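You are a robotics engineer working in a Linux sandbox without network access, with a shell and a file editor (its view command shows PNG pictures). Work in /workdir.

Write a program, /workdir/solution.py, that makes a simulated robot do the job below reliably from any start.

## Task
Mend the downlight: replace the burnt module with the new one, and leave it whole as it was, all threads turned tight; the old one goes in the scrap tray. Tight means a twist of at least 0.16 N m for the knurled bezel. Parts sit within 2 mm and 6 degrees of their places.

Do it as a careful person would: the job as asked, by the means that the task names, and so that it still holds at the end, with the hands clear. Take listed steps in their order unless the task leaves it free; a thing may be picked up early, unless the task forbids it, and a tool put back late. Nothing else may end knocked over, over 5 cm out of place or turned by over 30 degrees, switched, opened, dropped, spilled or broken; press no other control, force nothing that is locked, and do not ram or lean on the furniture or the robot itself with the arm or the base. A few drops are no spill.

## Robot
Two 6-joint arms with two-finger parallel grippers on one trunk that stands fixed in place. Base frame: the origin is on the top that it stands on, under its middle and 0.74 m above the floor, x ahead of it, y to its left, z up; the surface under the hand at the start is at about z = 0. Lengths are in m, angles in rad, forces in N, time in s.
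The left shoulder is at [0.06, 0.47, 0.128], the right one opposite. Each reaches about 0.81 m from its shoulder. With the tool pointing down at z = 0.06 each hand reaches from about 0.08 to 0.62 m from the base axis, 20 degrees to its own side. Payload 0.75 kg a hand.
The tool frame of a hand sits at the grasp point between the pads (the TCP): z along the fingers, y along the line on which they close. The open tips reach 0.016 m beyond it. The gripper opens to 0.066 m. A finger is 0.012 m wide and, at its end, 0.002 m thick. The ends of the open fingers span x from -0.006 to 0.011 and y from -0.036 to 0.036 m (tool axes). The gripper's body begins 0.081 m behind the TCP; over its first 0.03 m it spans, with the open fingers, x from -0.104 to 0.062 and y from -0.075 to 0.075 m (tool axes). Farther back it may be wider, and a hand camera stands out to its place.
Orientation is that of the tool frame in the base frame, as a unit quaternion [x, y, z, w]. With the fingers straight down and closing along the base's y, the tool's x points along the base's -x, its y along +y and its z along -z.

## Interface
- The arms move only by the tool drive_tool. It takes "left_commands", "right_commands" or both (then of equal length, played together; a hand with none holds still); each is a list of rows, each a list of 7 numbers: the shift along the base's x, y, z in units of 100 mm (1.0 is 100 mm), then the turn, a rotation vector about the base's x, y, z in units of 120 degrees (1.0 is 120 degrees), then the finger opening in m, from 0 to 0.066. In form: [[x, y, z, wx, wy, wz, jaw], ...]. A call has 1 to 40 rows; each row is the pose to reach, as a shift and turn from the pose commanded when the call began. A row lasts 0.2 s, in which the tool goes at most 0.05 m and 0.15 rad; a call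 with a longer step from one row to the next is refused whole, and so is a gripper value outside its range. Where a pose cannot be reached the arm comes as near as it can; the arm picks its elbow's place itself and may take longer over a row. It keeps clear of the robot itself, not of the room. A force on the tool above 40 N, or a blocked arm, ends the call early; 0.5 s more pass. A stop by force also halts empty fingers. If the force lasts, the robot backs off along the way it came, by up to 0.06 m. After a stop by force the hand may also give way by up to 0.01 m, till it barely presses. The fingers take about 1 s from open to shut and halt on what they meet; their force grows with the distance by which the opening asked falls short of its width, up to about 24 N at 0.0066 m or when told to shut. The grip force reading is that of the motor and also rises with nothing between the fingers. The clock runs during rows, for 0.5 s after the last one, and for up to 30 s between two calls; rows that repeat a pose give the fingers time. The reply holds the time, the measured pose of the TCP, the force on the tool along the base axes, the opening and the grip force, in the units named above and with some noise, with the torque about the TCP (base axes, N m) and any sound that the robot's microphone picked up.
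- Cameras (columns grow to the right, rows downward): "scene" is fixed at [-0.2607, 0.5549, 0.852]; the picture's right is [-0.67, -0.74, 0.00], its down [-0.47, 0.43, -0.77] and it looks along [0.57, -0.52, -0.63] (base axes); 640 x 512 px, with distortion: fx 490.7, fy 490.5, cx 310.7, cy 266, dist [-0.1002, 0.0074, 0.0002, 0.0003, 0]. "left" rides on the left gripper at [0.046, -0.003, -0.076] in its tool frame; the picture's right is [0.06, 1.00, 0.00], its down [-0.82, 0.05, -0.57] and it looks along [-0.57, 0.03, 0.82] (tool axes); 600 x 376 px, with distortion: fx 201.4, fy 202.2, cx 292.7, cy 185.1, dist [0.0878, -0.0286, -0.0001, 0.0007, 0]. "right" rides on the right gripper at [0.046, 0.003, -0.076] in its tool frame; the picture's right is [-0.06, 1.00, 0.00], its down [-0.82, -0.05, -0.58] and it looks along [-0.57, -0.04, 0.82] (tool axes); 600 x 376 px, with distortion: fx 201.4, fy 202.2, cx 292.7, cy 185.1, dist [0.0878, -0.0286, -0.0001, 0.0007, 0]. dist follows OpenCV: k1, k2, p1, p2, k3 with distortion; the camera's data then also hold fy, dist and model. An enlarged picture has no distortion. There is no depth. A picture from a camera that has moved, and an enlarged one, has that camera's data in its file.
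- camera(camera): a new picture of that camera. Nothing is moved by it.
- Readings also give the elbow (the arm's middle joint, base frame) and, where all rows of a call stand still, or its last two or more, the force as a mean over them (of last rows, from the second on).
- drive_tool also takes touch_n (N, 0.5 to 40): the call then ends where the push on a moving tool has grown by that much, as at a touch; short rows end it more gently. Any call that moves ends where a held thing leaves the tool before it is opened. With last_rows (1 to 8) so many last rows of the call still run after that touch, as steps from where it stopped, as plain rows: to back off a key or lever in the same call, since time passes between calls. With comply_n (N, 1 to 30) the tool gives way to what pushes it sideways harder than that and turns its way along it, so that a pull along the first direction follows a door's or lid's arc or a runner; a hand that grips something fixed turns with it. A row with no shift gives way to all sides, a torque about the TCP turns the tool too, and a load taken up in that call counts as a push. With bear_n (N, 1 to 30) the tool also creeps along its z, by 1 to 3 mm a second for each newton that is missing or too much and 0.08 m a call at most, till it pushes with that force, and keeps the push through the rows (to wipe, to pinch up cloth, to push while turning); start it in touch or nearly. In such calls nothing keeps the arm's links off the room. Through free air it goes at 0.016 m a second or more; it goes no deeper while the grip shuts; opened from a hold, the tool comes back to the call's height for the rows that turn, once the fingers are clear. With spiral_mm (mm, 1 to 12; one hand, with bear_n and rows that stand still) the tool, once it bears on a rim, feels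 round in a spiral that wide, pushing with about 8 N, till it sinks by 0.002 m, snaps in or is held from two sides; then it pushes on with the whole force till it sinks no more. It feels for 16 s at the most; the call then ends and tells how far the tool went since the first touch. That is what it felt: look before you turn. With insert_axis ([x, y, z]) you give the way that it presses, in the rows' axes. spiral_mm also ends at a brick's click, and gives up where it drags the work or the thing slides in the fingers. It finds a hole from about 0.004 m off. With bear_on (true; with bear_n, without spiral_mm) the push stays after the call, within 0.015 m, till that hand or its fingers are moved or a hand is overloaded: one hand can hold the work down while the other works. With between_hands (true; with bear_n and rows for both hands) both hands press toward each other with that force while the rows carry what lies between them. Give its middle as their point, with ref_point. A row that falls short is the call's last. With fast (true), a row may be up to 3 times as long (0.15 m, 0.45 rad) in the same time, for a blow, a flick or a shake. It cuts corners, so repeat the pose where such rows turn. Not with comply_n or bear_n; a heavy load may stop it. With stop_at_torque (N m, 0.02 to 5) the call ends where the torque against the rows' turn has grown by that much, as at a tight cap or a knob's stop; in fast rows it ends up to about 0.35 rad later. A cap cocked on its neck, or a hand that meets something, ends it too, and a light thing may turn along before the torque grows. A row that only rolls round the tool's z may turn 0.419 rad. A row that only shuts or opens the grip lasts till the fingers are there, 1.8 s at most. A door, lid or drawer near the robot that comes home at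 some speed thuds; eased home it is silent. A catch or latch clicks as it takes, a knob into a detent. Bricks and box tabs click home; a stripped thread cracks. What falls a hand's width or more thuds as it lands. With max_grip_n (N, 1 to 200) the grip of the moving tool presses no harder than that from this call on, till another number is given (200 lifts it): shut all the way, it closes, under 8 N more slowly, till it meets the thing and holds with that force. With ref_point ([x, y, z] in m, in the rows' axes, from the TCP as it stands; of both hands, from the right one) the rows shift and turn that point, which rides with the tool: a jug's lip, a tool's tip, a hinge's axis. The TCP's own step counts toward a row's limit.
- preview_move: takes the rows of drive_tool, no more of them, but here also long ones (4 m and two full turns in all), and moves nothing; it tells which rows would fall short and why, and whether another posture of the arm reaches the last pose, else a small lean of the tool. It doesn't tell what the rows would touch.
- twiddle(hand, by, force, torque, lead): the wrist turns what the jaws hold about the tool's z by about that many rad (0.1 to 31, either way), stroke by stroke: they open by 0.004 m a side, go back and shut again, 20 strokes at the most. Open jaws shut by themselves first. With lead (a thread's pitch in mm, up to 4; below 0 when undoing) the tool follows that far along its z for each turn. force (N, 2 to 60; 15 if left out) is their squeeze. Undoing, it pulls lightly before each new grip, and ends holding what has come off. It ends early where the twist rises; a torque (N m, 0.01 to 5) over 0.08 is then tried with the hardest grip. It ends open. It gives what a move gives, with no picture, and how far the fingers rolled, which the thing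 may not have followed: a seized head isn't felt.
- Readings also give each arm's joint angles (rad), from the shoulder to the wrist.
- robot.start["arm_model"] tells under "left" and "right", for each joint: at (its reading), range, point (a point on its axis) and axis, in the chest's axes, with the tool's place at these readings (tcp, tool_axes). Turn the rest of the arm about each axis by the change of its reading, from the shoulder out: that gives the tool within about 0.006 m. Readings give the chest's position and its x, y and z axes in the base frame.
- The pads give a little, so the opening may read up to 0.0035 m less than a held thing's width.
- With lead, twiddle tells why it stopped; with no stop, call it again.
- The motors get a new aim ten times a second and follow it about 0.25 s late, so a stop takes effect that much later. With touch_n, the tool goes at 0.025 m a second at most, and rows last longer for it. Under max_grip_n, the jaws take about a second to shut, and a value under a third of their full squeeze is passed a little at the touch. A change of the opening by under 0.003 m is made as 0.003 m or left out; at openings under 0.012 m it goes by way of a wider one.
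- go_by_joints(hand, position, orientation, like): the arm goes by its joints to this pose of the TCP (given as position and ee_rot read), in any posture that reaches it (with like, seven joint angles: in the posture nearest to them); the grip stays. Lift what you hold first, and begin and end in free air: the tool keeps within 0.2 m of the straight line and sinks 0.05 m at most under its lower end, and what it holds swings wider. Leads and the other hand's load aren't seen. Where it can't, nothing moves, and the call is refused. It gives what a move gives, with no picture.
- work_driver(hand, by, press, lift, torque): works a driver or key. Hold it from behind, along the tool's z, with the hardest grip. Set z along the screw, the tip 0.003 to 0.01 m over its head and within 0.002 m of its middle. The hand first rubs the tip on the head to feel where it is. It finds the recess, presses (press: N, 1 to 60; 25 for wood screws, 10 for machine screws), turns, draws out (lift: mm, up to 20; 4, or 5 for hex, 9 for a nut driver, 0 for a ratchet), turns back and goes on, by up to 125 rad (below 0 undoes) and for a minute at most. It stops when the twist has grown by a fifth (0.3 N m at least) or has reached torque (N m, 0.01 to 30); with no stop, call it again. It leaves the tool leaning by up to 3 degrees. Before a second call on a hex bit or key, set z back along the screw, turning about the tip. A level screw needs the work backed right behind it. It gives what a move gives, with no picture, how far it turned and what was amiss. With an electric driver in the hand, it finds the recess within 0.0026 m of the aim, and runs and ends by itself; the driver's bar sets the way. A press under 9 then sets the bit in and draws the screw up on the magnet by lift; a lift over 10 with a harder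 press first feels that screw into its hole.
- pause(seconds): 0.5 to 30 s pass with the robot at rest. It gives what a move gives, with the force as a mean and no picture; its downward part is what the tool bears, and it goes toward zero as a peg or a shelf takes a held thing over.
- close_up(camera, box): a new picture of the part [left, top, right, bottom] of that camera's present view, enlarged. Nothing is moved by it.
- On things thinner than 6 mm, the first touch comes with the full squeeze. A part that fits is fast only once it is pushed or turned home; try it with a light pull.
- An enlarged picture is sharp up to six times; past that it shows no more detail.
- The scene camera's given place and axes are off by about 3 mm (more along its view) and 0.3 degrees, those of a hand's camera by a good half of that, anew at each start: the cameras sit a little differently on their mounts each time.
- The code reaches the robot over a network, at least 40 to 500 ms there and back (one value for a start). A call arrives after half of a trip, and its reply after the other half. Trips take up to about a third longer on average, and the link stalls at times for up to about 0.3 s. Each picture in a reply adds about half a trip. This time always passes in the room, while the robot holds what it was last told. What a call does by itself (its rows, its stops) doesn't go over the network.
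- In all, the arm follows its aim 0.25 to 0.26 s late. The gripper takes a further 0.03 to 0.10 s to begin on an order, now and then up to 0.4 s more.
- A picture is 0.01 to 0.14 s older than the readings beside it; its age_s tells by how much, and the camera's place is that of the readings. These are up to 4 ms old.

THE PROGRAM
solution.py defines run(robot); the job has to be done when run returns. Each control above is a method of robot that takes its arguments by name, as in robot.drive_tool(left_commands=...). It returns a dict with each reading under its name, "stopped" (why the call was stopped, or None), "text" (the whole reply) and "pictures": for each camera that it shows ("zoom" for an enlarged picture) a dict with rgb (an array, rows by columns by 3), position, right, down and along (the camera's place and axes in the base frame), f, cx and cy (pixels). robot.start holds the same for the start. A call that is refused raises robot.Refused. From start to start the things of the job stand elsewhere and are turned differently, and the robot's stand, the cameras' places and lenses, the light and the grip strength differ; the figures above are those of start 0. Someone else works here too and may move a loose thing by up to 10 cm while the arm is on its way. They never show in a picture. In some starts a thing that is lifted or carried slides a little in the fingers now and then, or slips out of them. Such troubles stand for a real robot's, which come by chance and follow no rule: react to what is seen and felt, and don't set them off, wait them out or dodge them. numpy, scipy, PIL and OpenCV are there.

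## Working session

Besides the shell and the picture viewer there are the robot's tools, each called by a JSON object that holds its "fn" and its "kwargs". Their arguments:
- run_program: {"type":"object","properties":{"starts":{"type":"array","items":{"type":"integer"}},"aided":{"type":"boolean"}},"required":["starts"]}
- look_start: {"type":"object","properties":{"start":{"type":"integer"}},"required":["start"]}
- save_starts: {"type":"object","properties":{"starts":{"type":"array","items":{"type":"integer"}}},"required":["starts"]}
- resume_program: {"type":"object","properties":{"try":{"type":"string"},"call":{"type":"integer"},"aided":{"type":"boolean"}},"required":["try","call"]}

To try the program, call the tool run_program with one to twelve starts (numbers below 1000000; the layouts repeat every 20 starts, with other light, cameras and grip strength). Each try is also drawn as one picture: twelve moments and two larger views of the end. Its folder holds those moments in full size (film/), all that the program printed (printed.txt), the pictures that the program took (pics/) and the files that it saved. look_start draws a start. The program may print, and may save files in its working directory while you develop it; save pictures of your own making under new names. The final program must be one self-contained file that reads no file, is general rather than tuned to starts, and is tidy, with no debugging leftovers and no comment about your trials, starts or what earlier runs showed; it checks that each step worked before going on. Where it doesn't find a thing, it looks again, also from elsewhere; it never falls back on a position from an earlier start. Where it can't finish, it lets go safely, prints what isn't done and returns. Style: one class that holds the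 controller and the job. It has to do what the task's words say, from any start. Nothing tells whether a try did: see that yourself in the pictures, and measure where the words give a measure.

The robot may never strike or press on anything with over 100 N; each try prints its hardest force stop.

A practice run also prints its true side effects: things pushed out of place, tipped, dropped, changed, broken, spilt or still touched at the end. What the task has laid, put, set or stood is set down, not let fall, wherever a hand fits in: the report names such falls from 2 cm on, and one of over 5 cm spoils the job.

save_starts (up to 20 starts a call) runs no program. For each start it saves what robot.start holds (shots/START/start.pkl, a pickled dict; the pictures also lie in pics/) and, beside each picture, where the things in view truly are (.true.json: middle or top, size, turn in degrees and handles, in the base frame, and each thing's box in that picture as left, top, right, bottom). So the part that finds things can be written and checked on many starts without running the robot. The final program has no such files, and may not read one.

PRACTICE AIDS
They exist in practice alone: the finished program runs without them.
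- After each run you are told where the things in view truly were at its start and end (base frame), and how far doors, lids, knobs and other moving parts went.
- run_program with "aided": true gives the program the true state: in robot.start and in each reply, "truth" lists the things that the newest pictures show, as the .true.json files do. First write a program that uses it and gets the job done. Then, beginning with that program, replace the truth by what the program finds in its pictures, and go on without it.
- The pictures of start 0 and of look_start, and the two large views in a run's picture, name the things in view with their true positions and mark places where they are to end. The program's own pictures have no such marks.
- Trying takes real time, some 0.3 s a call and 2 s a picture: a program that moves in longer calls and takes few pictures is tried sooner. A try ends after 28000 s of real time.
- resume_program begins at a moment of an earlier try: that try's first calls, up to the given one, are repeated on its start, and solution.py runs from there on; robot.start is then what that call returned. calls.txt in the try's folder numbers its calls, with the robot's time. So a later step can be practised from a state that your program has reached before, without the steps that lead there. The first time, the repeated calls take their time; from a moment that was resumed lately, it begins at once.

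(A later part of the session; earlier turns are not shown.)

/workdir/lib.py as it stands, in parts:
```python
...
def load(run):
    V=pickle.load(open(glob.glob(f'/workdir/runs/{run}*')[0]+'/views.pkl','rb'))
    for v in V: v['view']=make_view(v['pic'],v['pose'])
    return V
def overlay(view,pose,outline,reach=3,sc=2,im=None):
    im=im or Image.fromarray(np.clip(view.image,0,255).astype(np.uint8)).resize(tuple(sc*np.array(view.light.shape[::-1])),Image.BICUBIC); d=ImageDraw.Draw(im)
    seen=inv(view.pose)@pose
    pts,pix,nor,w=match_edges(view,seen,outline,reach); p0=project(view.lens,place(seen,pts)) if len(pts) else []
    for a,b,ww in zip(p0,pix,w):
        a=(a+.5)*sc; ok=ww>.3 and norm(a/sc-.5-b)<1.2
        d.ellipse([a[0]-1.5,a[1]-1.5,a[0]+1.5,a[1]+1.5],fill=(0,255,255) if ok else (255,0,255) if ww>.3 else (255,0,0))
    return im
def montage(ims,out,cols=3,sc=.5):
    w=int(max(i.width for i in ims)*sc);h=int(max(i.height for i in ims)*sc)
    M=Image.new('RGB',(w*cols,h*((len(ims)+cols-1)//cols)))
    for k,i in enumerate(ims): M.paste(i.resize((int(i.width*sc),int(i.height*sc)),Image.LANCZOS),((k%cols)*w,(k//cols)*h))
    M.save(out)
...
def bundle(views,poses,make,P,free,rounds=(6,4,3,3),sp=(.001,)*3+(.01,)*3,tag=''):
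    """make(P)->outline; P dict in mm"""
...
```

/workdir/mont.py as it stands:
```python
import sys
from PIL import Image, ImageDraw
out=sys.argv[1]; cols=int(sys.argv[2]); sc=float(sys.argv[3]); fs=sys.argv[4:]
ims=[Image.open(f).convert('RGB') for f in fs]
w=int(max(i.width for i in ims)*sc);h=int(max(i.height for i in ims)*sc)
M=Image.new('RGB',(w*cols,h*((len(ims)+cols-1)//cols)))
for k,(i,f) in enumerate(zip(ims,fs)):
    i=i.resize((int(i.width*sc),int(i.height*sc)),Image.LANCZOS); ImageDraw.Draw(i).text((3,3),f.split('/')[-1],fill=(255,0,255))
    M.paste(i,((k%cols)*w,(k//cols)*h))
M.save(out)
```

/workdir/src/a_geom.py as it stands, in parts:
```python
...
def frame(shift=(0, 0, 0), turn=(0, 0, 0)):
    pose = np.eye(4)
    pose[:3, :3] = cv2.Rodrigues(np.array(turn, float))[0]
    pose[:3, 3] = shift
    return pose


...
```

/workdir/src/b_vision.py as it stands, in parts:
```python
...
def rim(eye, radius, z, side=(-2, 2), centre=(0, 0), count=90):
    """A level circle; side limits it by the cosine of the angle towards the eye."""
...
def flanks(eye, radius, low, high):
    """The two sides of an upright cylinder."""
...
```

View /workdir/mine/m.png

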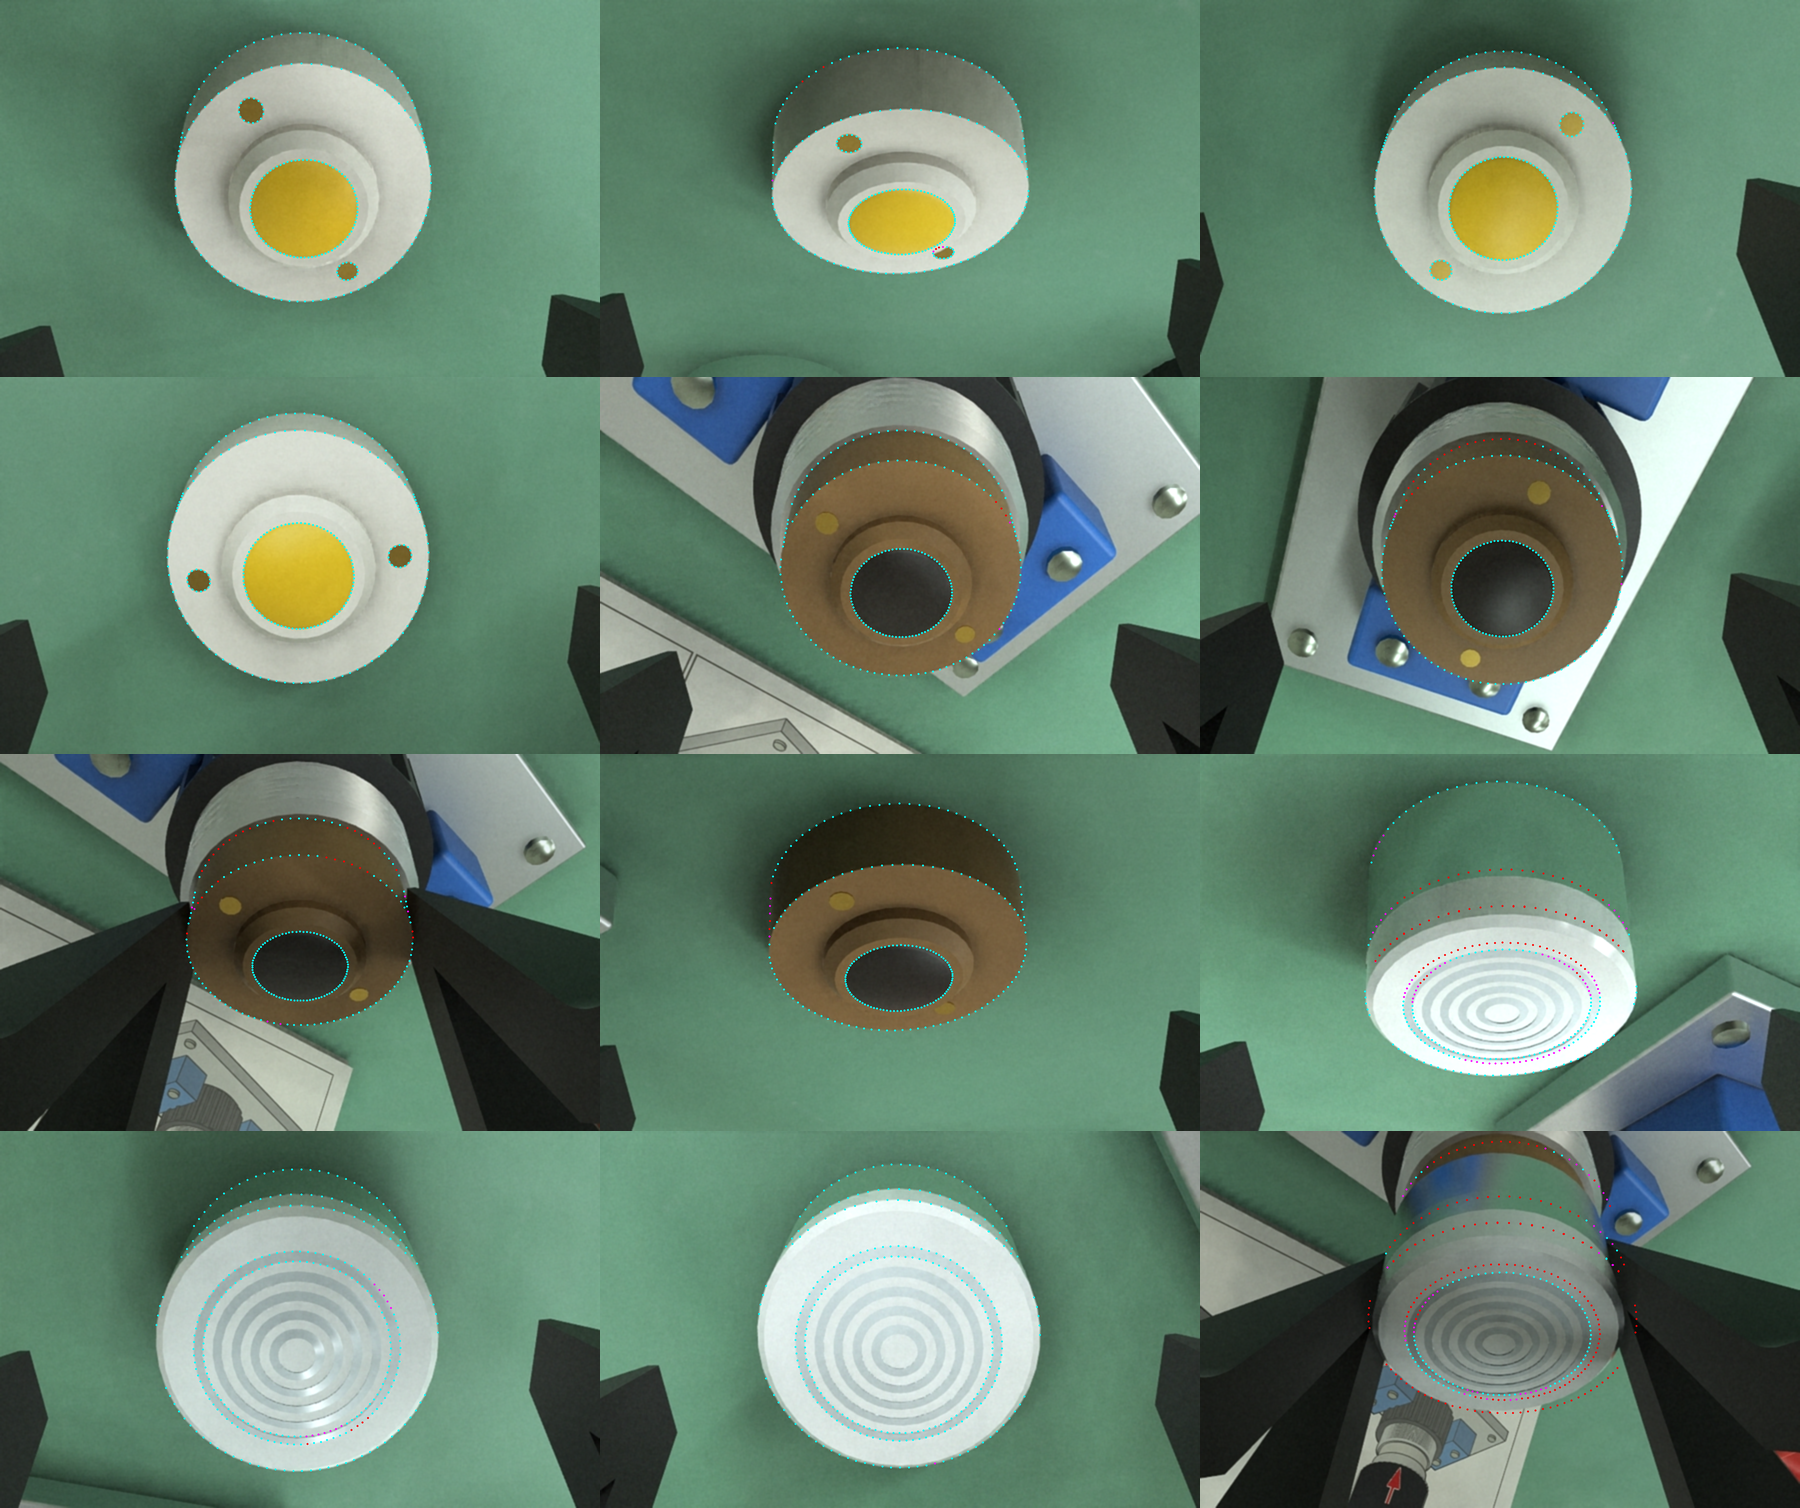

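```bash
cd /workdir; cat > an24.py <<'E'
from lib import *
V=load('019')+load('020'); W=load('018'); U=load('017')
def lens(P):
    p={k:v/1e3 for k,v in P.items()}
    def o(eye):
        return [(rim(eye,p['rt'],.026,(-2,-.85)),'pale','green dark blue'),
                (rim(eye,p['rt'],.026,(.3,2)),'any','any'),
                (rim(eye,.0225,p['zc'],(.3,2)),'any','any'),
                (rim(eye,.0225,p['zb'],(.1,2)),'pale green','green'),
                (rim(eye,p['rr'],p['z0'],(.1,2)),'any','any'),
                (rim(eye,p['r1'],p['z1']),'any','any'),
                (rim(eye,p['r2'],p['z1']),'any','any'),
                (rim(eye,.0225,p['zc'],(-.7,0)),'pale','green dark blue')]
    return o
vs=[V[i]['view'] for i in (11,12,13,14,6)]+[w['view'] for w in W if w['tag']=='lens stack']
P,ps=bundle(vs,[frame((.3305,-.2701,-.0005))]*4+[frame((.3665,-.1505,.0705))]*5,lens,dict(rt=21.3,zc=24.7,zb=17.9,rr=22.5,z0=0,r1=16.3,r2=14.9,z1=26),['rt','zc','zb','z0','r1','r2','z1'],tag='lens',sp=(.0003,)*3+(.005,)*3)
ims=[overlay(v,p,lens(P)) for v,p in zip(vs,ps)][1:7]
def bezel(P):
    p={k:v/1e3 for k,v in P.items()}
    def o(eye):
        return [(rim(eye,p['r'],p['zc'],(-2,0)),'dark','pale green blue'),
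                (flanks(eye,p['rf'],.001,.049),'dark','pale green blue'),
                (rim(eye,p['r0'],p['z0'],(.1,2)),'dark','pale green blue'),
                (rim(eye,p['ri'],p['zi']),'any','any'),
                (rim(eye,p['rt'],p['zt'],(.3,2)),'any','any')]
    return o
print([(i,u['tag']) for i,u in enumerate(U)],[(i,u['tag']) for i,u in enumerate(W)])
vs=[V[0]['view'],V[5]['view'],W[4]['view']]+[u['view'] for u in U[:5]]
P,ps=bundle(vs,[frame((.367,-.15,.053)),frame((.2505,-.169,0)),frame((.25,-.167,0))]+[frame((.367,-.15,z)) for z in (.04985,.0514,.05285,.0534,.053)],bezel,dict(r=28.57,zc=49.9,rf=28.8,r0=28.6,z0=0,ri=19,zi=51.5,rt=27.3,zt=51.5),['zc','rf','z0','ri','zi','rt','zt'],tag='bezel',sp=(.0005,)*3+(.007,)*3)
ims2=[overlay(v,p,bezel(P)) for v,p in zip(vs,ps)]
for k in (0,1,3,4,6,7):
    ims.append(ims2[k].point(lambda x:int(255*(x/255)**.6)))
montage(ims,'mine/m.png',3,.5)
E
python an24.py
```

```text
lens {'rt': 22.51, 'zc': 25.98, 'zb': 19.12, 'z0': 1.18, 'r1': 16.36, 'r2': 14.85, 'z1': 27.24}
  edge 0 n 191 good 0.61 rms 0.27 mean 0.00
  edge 1 n 236 good 0.93 rms 0.18 mean -0.00
  edge 2 n 236 good 0.93 rms 0.17 mean -0.01
  edge 3 n 283 good 0.70 rms 0.23 mean 0.00
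  edge 4 n 283 good 0.95 rms 0.22 mean 0.01
  edge 5 n 810 good 0.92 rms 0.22 mean 0.00
  edge 6 n 810 good 0.98 rms 0.39 mean 0.03
  edge 7 n 227 good 0.78 rms 0.24 mean -0.03
[[-0.29  0.08 -1.36 -2.77  4.68  0.  ]
 [-0.11 -0.25 -1.57 -2.27  4.69  0.02]
 [-0.05 -0.33 -1.43 -1.82  3.48  0.  ]
 [-0.17  0.16 -1.69 -2.8   5.63  0.  ]
 [ 0.94  0.33 -1.63  0.51 -1.4   0.  ]
 [ 0.11 -0.77 -1.27 -0.43  1.49  0.  ]
 [ 0.18 -0.33 -1.04 -2.16  2.96  0.  ]
 [ 0.18 -0.78 -1.12  0.78  0.39  0.  ]
 [-0.11 -0.11 -1.35  0.36  3.43 -0.  ]]
[(0, 'unscrew'), (1, 'unscrew'), (2, 'unscrew'), (3, 'unscrew'), (4, 'unscrew')] [(0, 'bezel held'), (1, 'bezel held'), (2, 'bezel scene'), (3, 'bezel held'), (4, 'bezel table'), (5, 'lens stack'), (6, 'lens stack'), (7, 'lens stack'), (8, 'lens stack'), (9, 'lens held'), (10, 'lens held'), (11, 'lens scene'), (12, 'lens held'), (13, 'lens table'), (14, 'lens table')]
bezel {'zc': 49.98, 'rf': 28.84, 'z0': -10.78, 'ri': 19.03, 'zi': 51.05, 'rt': 27.24, 'zt': 51.13}
  edge 0 n 491 good 0.75 rms 0.31 mean 0.02
  edge 1 n 512 good 0.46 rms 0.30 mean -0.04
  edge 2 n 150 good 0.29 rms 0.63 mean -0.02
  edge 3 n 720 good 0.75 rms 0.20 mean -0.00
  edge 4 n 171 good 0.51 rms 0.31 mean -0.01
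[[ 0.14 -0.17  0.28  6.41  4.74 -0.  ]
 [ 0.52  0.63  0.06  1.76  0.93 -0.05]
 [ 0.05 -1.2   0.02 -0.48  0.96 -0.  ]
 [-0.19 -0.22 -0.1   0.39  3.63  0.02]
 [-0.27 -0.27 -0.11 -1.19  2.4   0.02]
 [-0.21 -0.47 -0.12 -0.44  3.39 -0.03]
 [-0.19 -0.37 -0.09 -1.08  1.85 -0.  ]
 [-0.08 -0.23 -0.1  -0.68  3.66  0.01]]
```

View /workdir/mine/m.png

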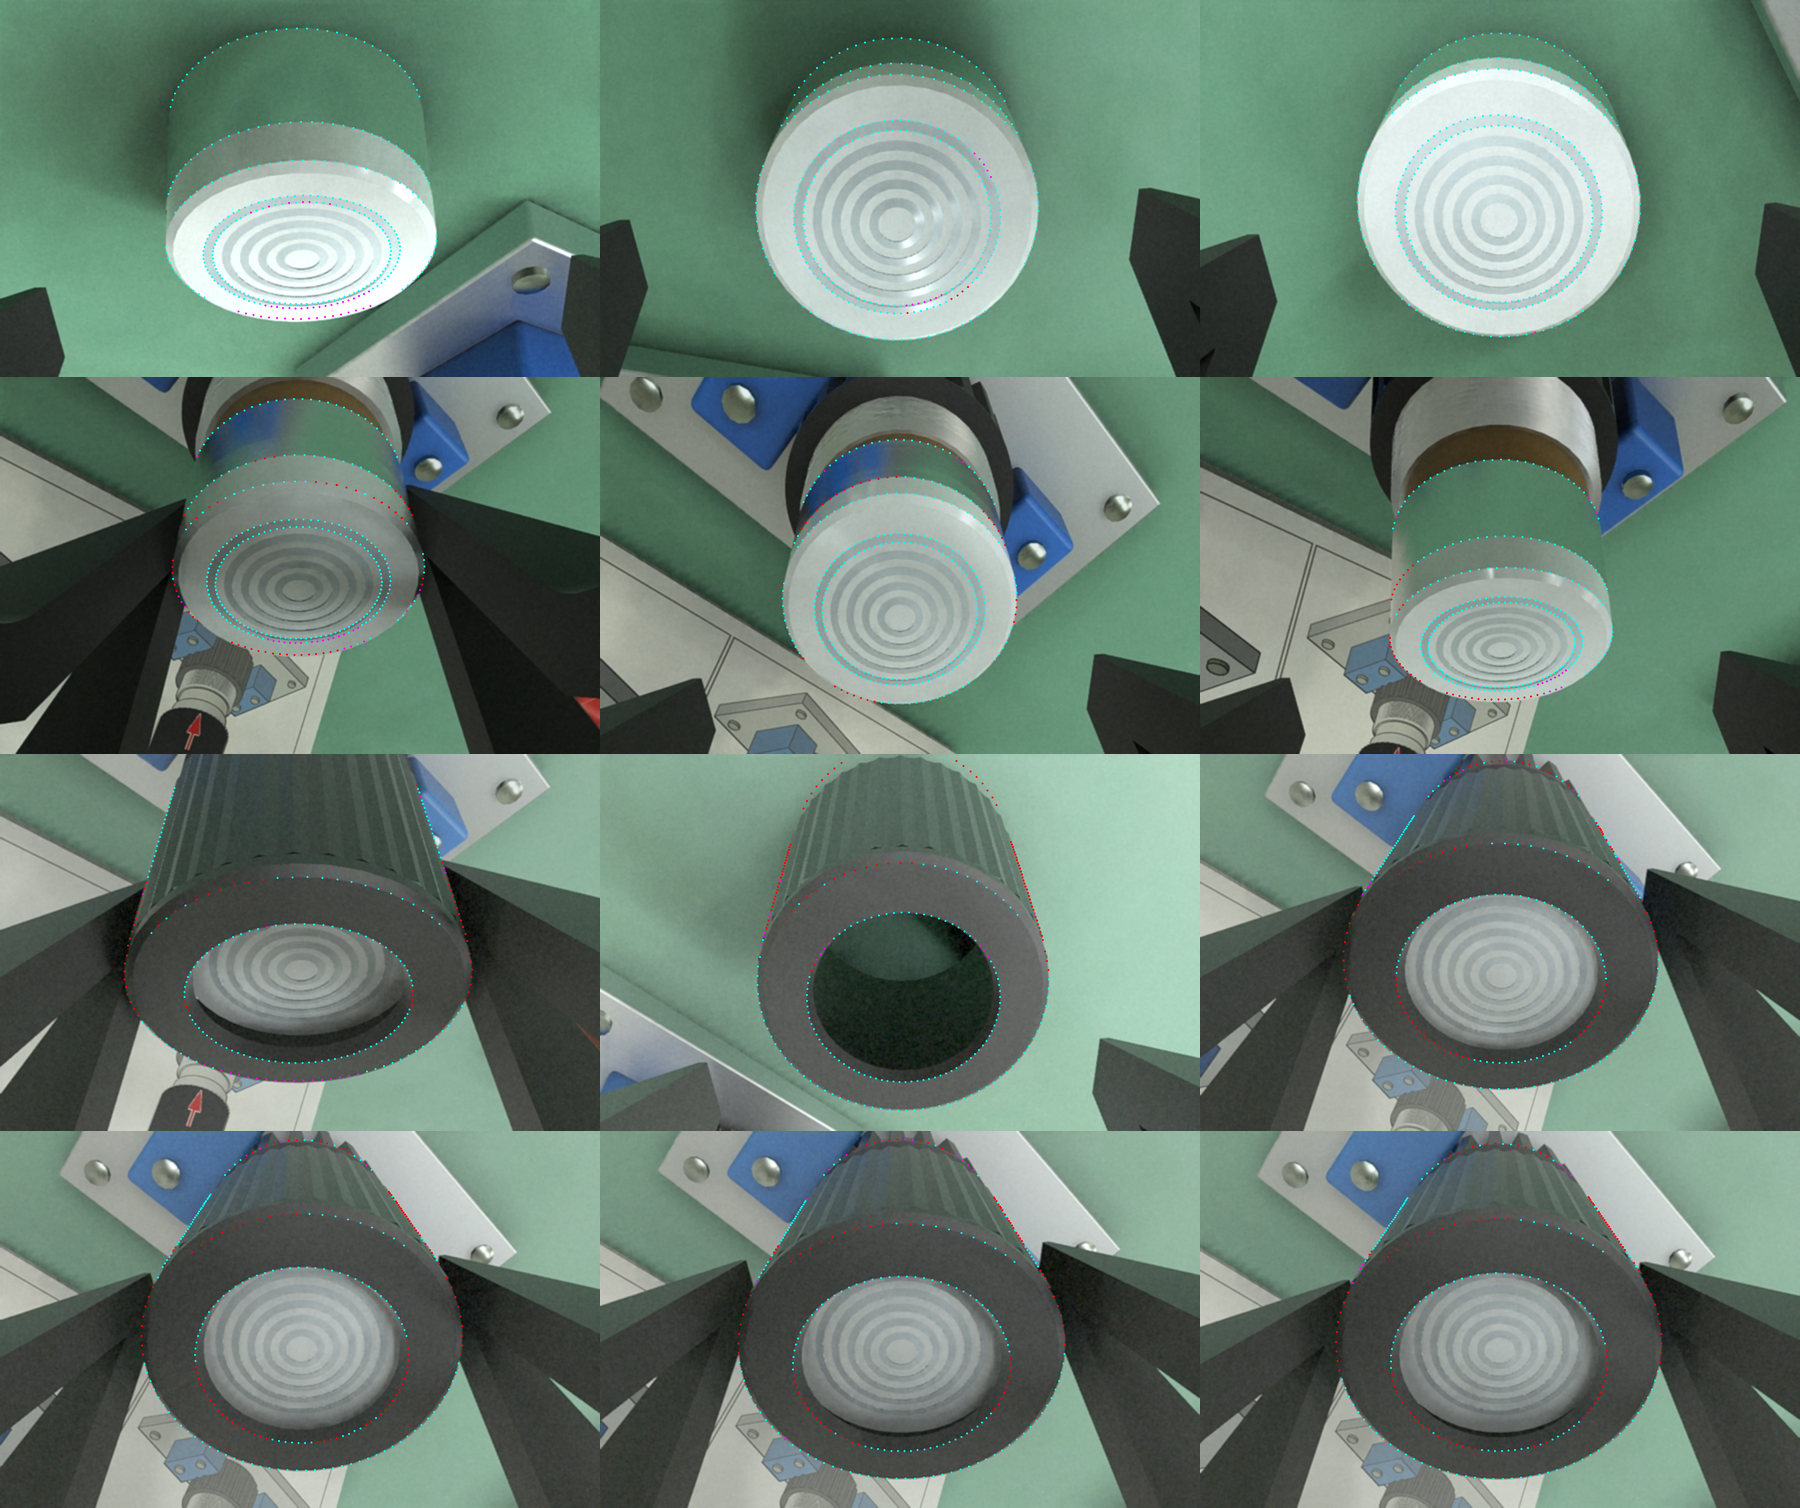

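```bash
cd /workdir; cat > an25.py <<'E'
from lib import *
for k in range(20):
    T={}
    for f in glob.glob(f'shots/{k}/pics/*.true.json'):
        for t in json.load(open(f))['things']:
            if 'centre' in t: T[t['name']]=t
    J=np.array(T['knurled bezel']['centre'][:2]); N=np.array(T['new module']['centre'][:2]) if 'new module' in T else np.zeros(2); L=T['leaflet']; R=T['scrap tray']
    a=np.radians(L['yaw']); u=np.array([np.cos(a),np.sin(a)]); n=np.array([-u[1],u[0]]); n*=np.sign(n[0]); c=np.array(L['centre'][:2])
    front=lambda p:(round(-(p-c)@n-.0965,3),round((p-c)@u,2))
    print(k,'J',J*1e3,'N',N*1e3,'yaw',T['new module']['yaw'],'N-J %.3f'%norm(N-J),'leaf J',*front(J),'N',*front(N),'| dR %.2f dL %.2f'%(norm(N-(.06,-.47)),norm(N-(.06,.47))),'tray',np.array(R['centre'][:2])*1e3,R['yaw'],[n for n in T if n not in('knurled bezel','new module','leaflet','scrap tray','frosted lens')])
E
python an25.py; ls runs/*/pics/*zoom.png | head -20
```

```text
0 J [ 367. -150.] N [ 236. -304.] yaw 68.0 N-J 0.202 leaf J 0.082 -0.11 N 0.221 0.04 | dR 0.24 dL 0.79 tray [357. 135.] -87.0 ['screw holder']
1 J [ 367. -150.] N [ 266. -196.] yaw -11.0 N-J 0.111 leaf J 0.101 0.1 N 0.204 0.14 | dR 0.34 dL 0.70 tray [357. 135.] -87.0 []
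2 J [ 267. -100.] N [  90. -259.] yaw 104.0 N-J 0.238 leaf J 0.129 -0.06 N 0.279 0.13 | dR 0.21 dL 0.73 tray [257. 185.] -87.0 []
3 J [317. -50.] N [ 250. -169.] yaw 38.0 N-J 0.137 leaf J 0.098 -0.13 N 0.161 -0.01 | dR 0.36 dL 0.67 tray [307. 235.] -87.0 []
4 J [317. -50.] N [ 182. -297.] yaw -129.0 N-J 0.281 leaf J 0.066 -0.14 N 0.238 0.08 | dR 0.21 dL 0.78 tray [307. 235.] -87.0 []
5 J [ 317. -100.] N [ 289. -261.] yaw -173.0 N-J 0.163 leaf J 0.152 0.05 N 0.183 0.21 | dR 0.31 dL 0.77 tray [307. 185.] -87.0 []
6 J [267. -50.] N [ 221. -226.] yaw -113.0 N-J 0.182 leaf J 0.1 -0.13 N 0.158 0.04 | dR 0.29 dL 0.71 tray [257. 235.] -87.0 []
7 J [ 367. -150.] N [ 389. -279.] yaw -111.0 N-J 0.131 leaf J 0.109 -0.04 N 0.098 0.09 | dR 0.38 dL 0.82 tray [357. 135.] -87.0 []
8 J [ 367. -100.] N [ 429. -338.] yaw 5.0 N-J 0.246 leaf J 0.124 0.06 N 0.1 0.3 | dR 0.39 dL 0.89 tray [357. 185.] -87.0 []
9 J [367. -50.] N [ 338. -245.] yaw -26.0 N-J 0.197 leaf J 0.118 -0.02 N 0.18 0.16 | dR 0.36 dL 0.77 tray [357. 235.] -87.0 []
10 J [317.  50.] N [252. -57.] yaw 109.0 N-J 0.125 leaf J 0.081 -0.1 N 0.142 0.01 | dR 0.46 dL 0.56 tray [307. 335.] -87.0 []
11 J [317.   0.] N [138. -63.] yaw 101.0 N-J 0.190 leaf J 0.088 -0.16 N 0.272 -0.12 | dR 0.41 dL 0.54 tray [307. 285.] -87.0 []
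12 J [367.   0.] N [142. -62.] yaw -130.0 N-J 0.233 leaf J 0.151 0.07 N 0.372 0.15 | dR 0.42 dL 0.54 tray [357. 285.] -87.0 []
13 J [367.   0.] N [404. -97.] yaw -46.0 N-J 0.104 leaf J 0.121 0.08 N 0.069 0.17 | dR 0.51 dL 0.66 tray [357. 285.] -87.0 []
14 J [367.   0.] N [271.  43.] yaw 126.0 N-J 0.105 leaf J 0.137 0.02 N 0.238 -0.01 | dR 0.55 dL 0.48 tray [357. 285.] -87.0 []
15 J [317.   0.] N [ 200. -187.] yaw 24.0 N-J 0.221 leaf J 0.136 -0.13 N 0.269 0.05 | dR 0.32 dL 0.67 tray [307. 285.] -87.0 []
16 J [367.   0.] N [449.  77.] yaw -47.0 N-J 0.112 leaf J 0.14 -0.13 N 0.056 -0.2 | dR 0.67 dL 0.55 tray [357. 285.] -87.0 []
17 J [367.  50.] N [ 359. -132.] yaw 4.0 N-J 0.182 leaf J 0.097 0.01 N 0.096 0.19 | dR 0.45 dL 0.67 tray [357. 335.] -87.0 []
18 J [367. -50.] N [ 369. -221.] yaw 58.0 N-J 0.171 leaf J 0.073 -0.04 N 0.083 0.13 | dR 0.40 dL 0.76 tray [357. 235.] -87.0 []
19 J [367. -50.] N [ 154. -211.] yaw 3.0 N-J 0.267 leaf J 0.115 -0.07 N 0.339 0.07 | dR 0.28 dL 0.69 tray [357. 235.] -87.0 []
runs/002_start0/pics/001_zoom.png
runs/003_start0/pics/001_zoom.png
runs/003_start0/pics/002_zoom.png
runs/003_start0/pics/003_zoom.png
runs/003_start0/pics/004_zoom.png
runs/003_start0/pics/005_zoom.png
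runs/003_start0/pics/006_zoom.png
runs/003_start0/pics/007_zoom.png
runs/004_start0/pics/008_zoom.png
runs/004_start0/pics/014_zoom.png
runs/004_start0/pics/021_zoom.png
runs/004_start0/pics/028_zoom.png
runs/004_start0/pics/035_zoom.png
runs/004_start0/pics/042_zoom.png
runs/005_start0/pics/017_zoom.png
runs/005_start0/pics/023_zoom.png
runs/005_start0/pics/028_zoom.png
runs/005_start0/pics/034_zoom.png
runs/005_start0/pics/040_zoom.png
runs/005_start0/pics/045_zoom.png
```

```bash
cd /workdir; python mont.py mine/m.png 3 1 runs/002_start0/pics/001_zoom.png runs/003_start0/pics/00[1-7]_zoom.png
```

```text
(no output)
```

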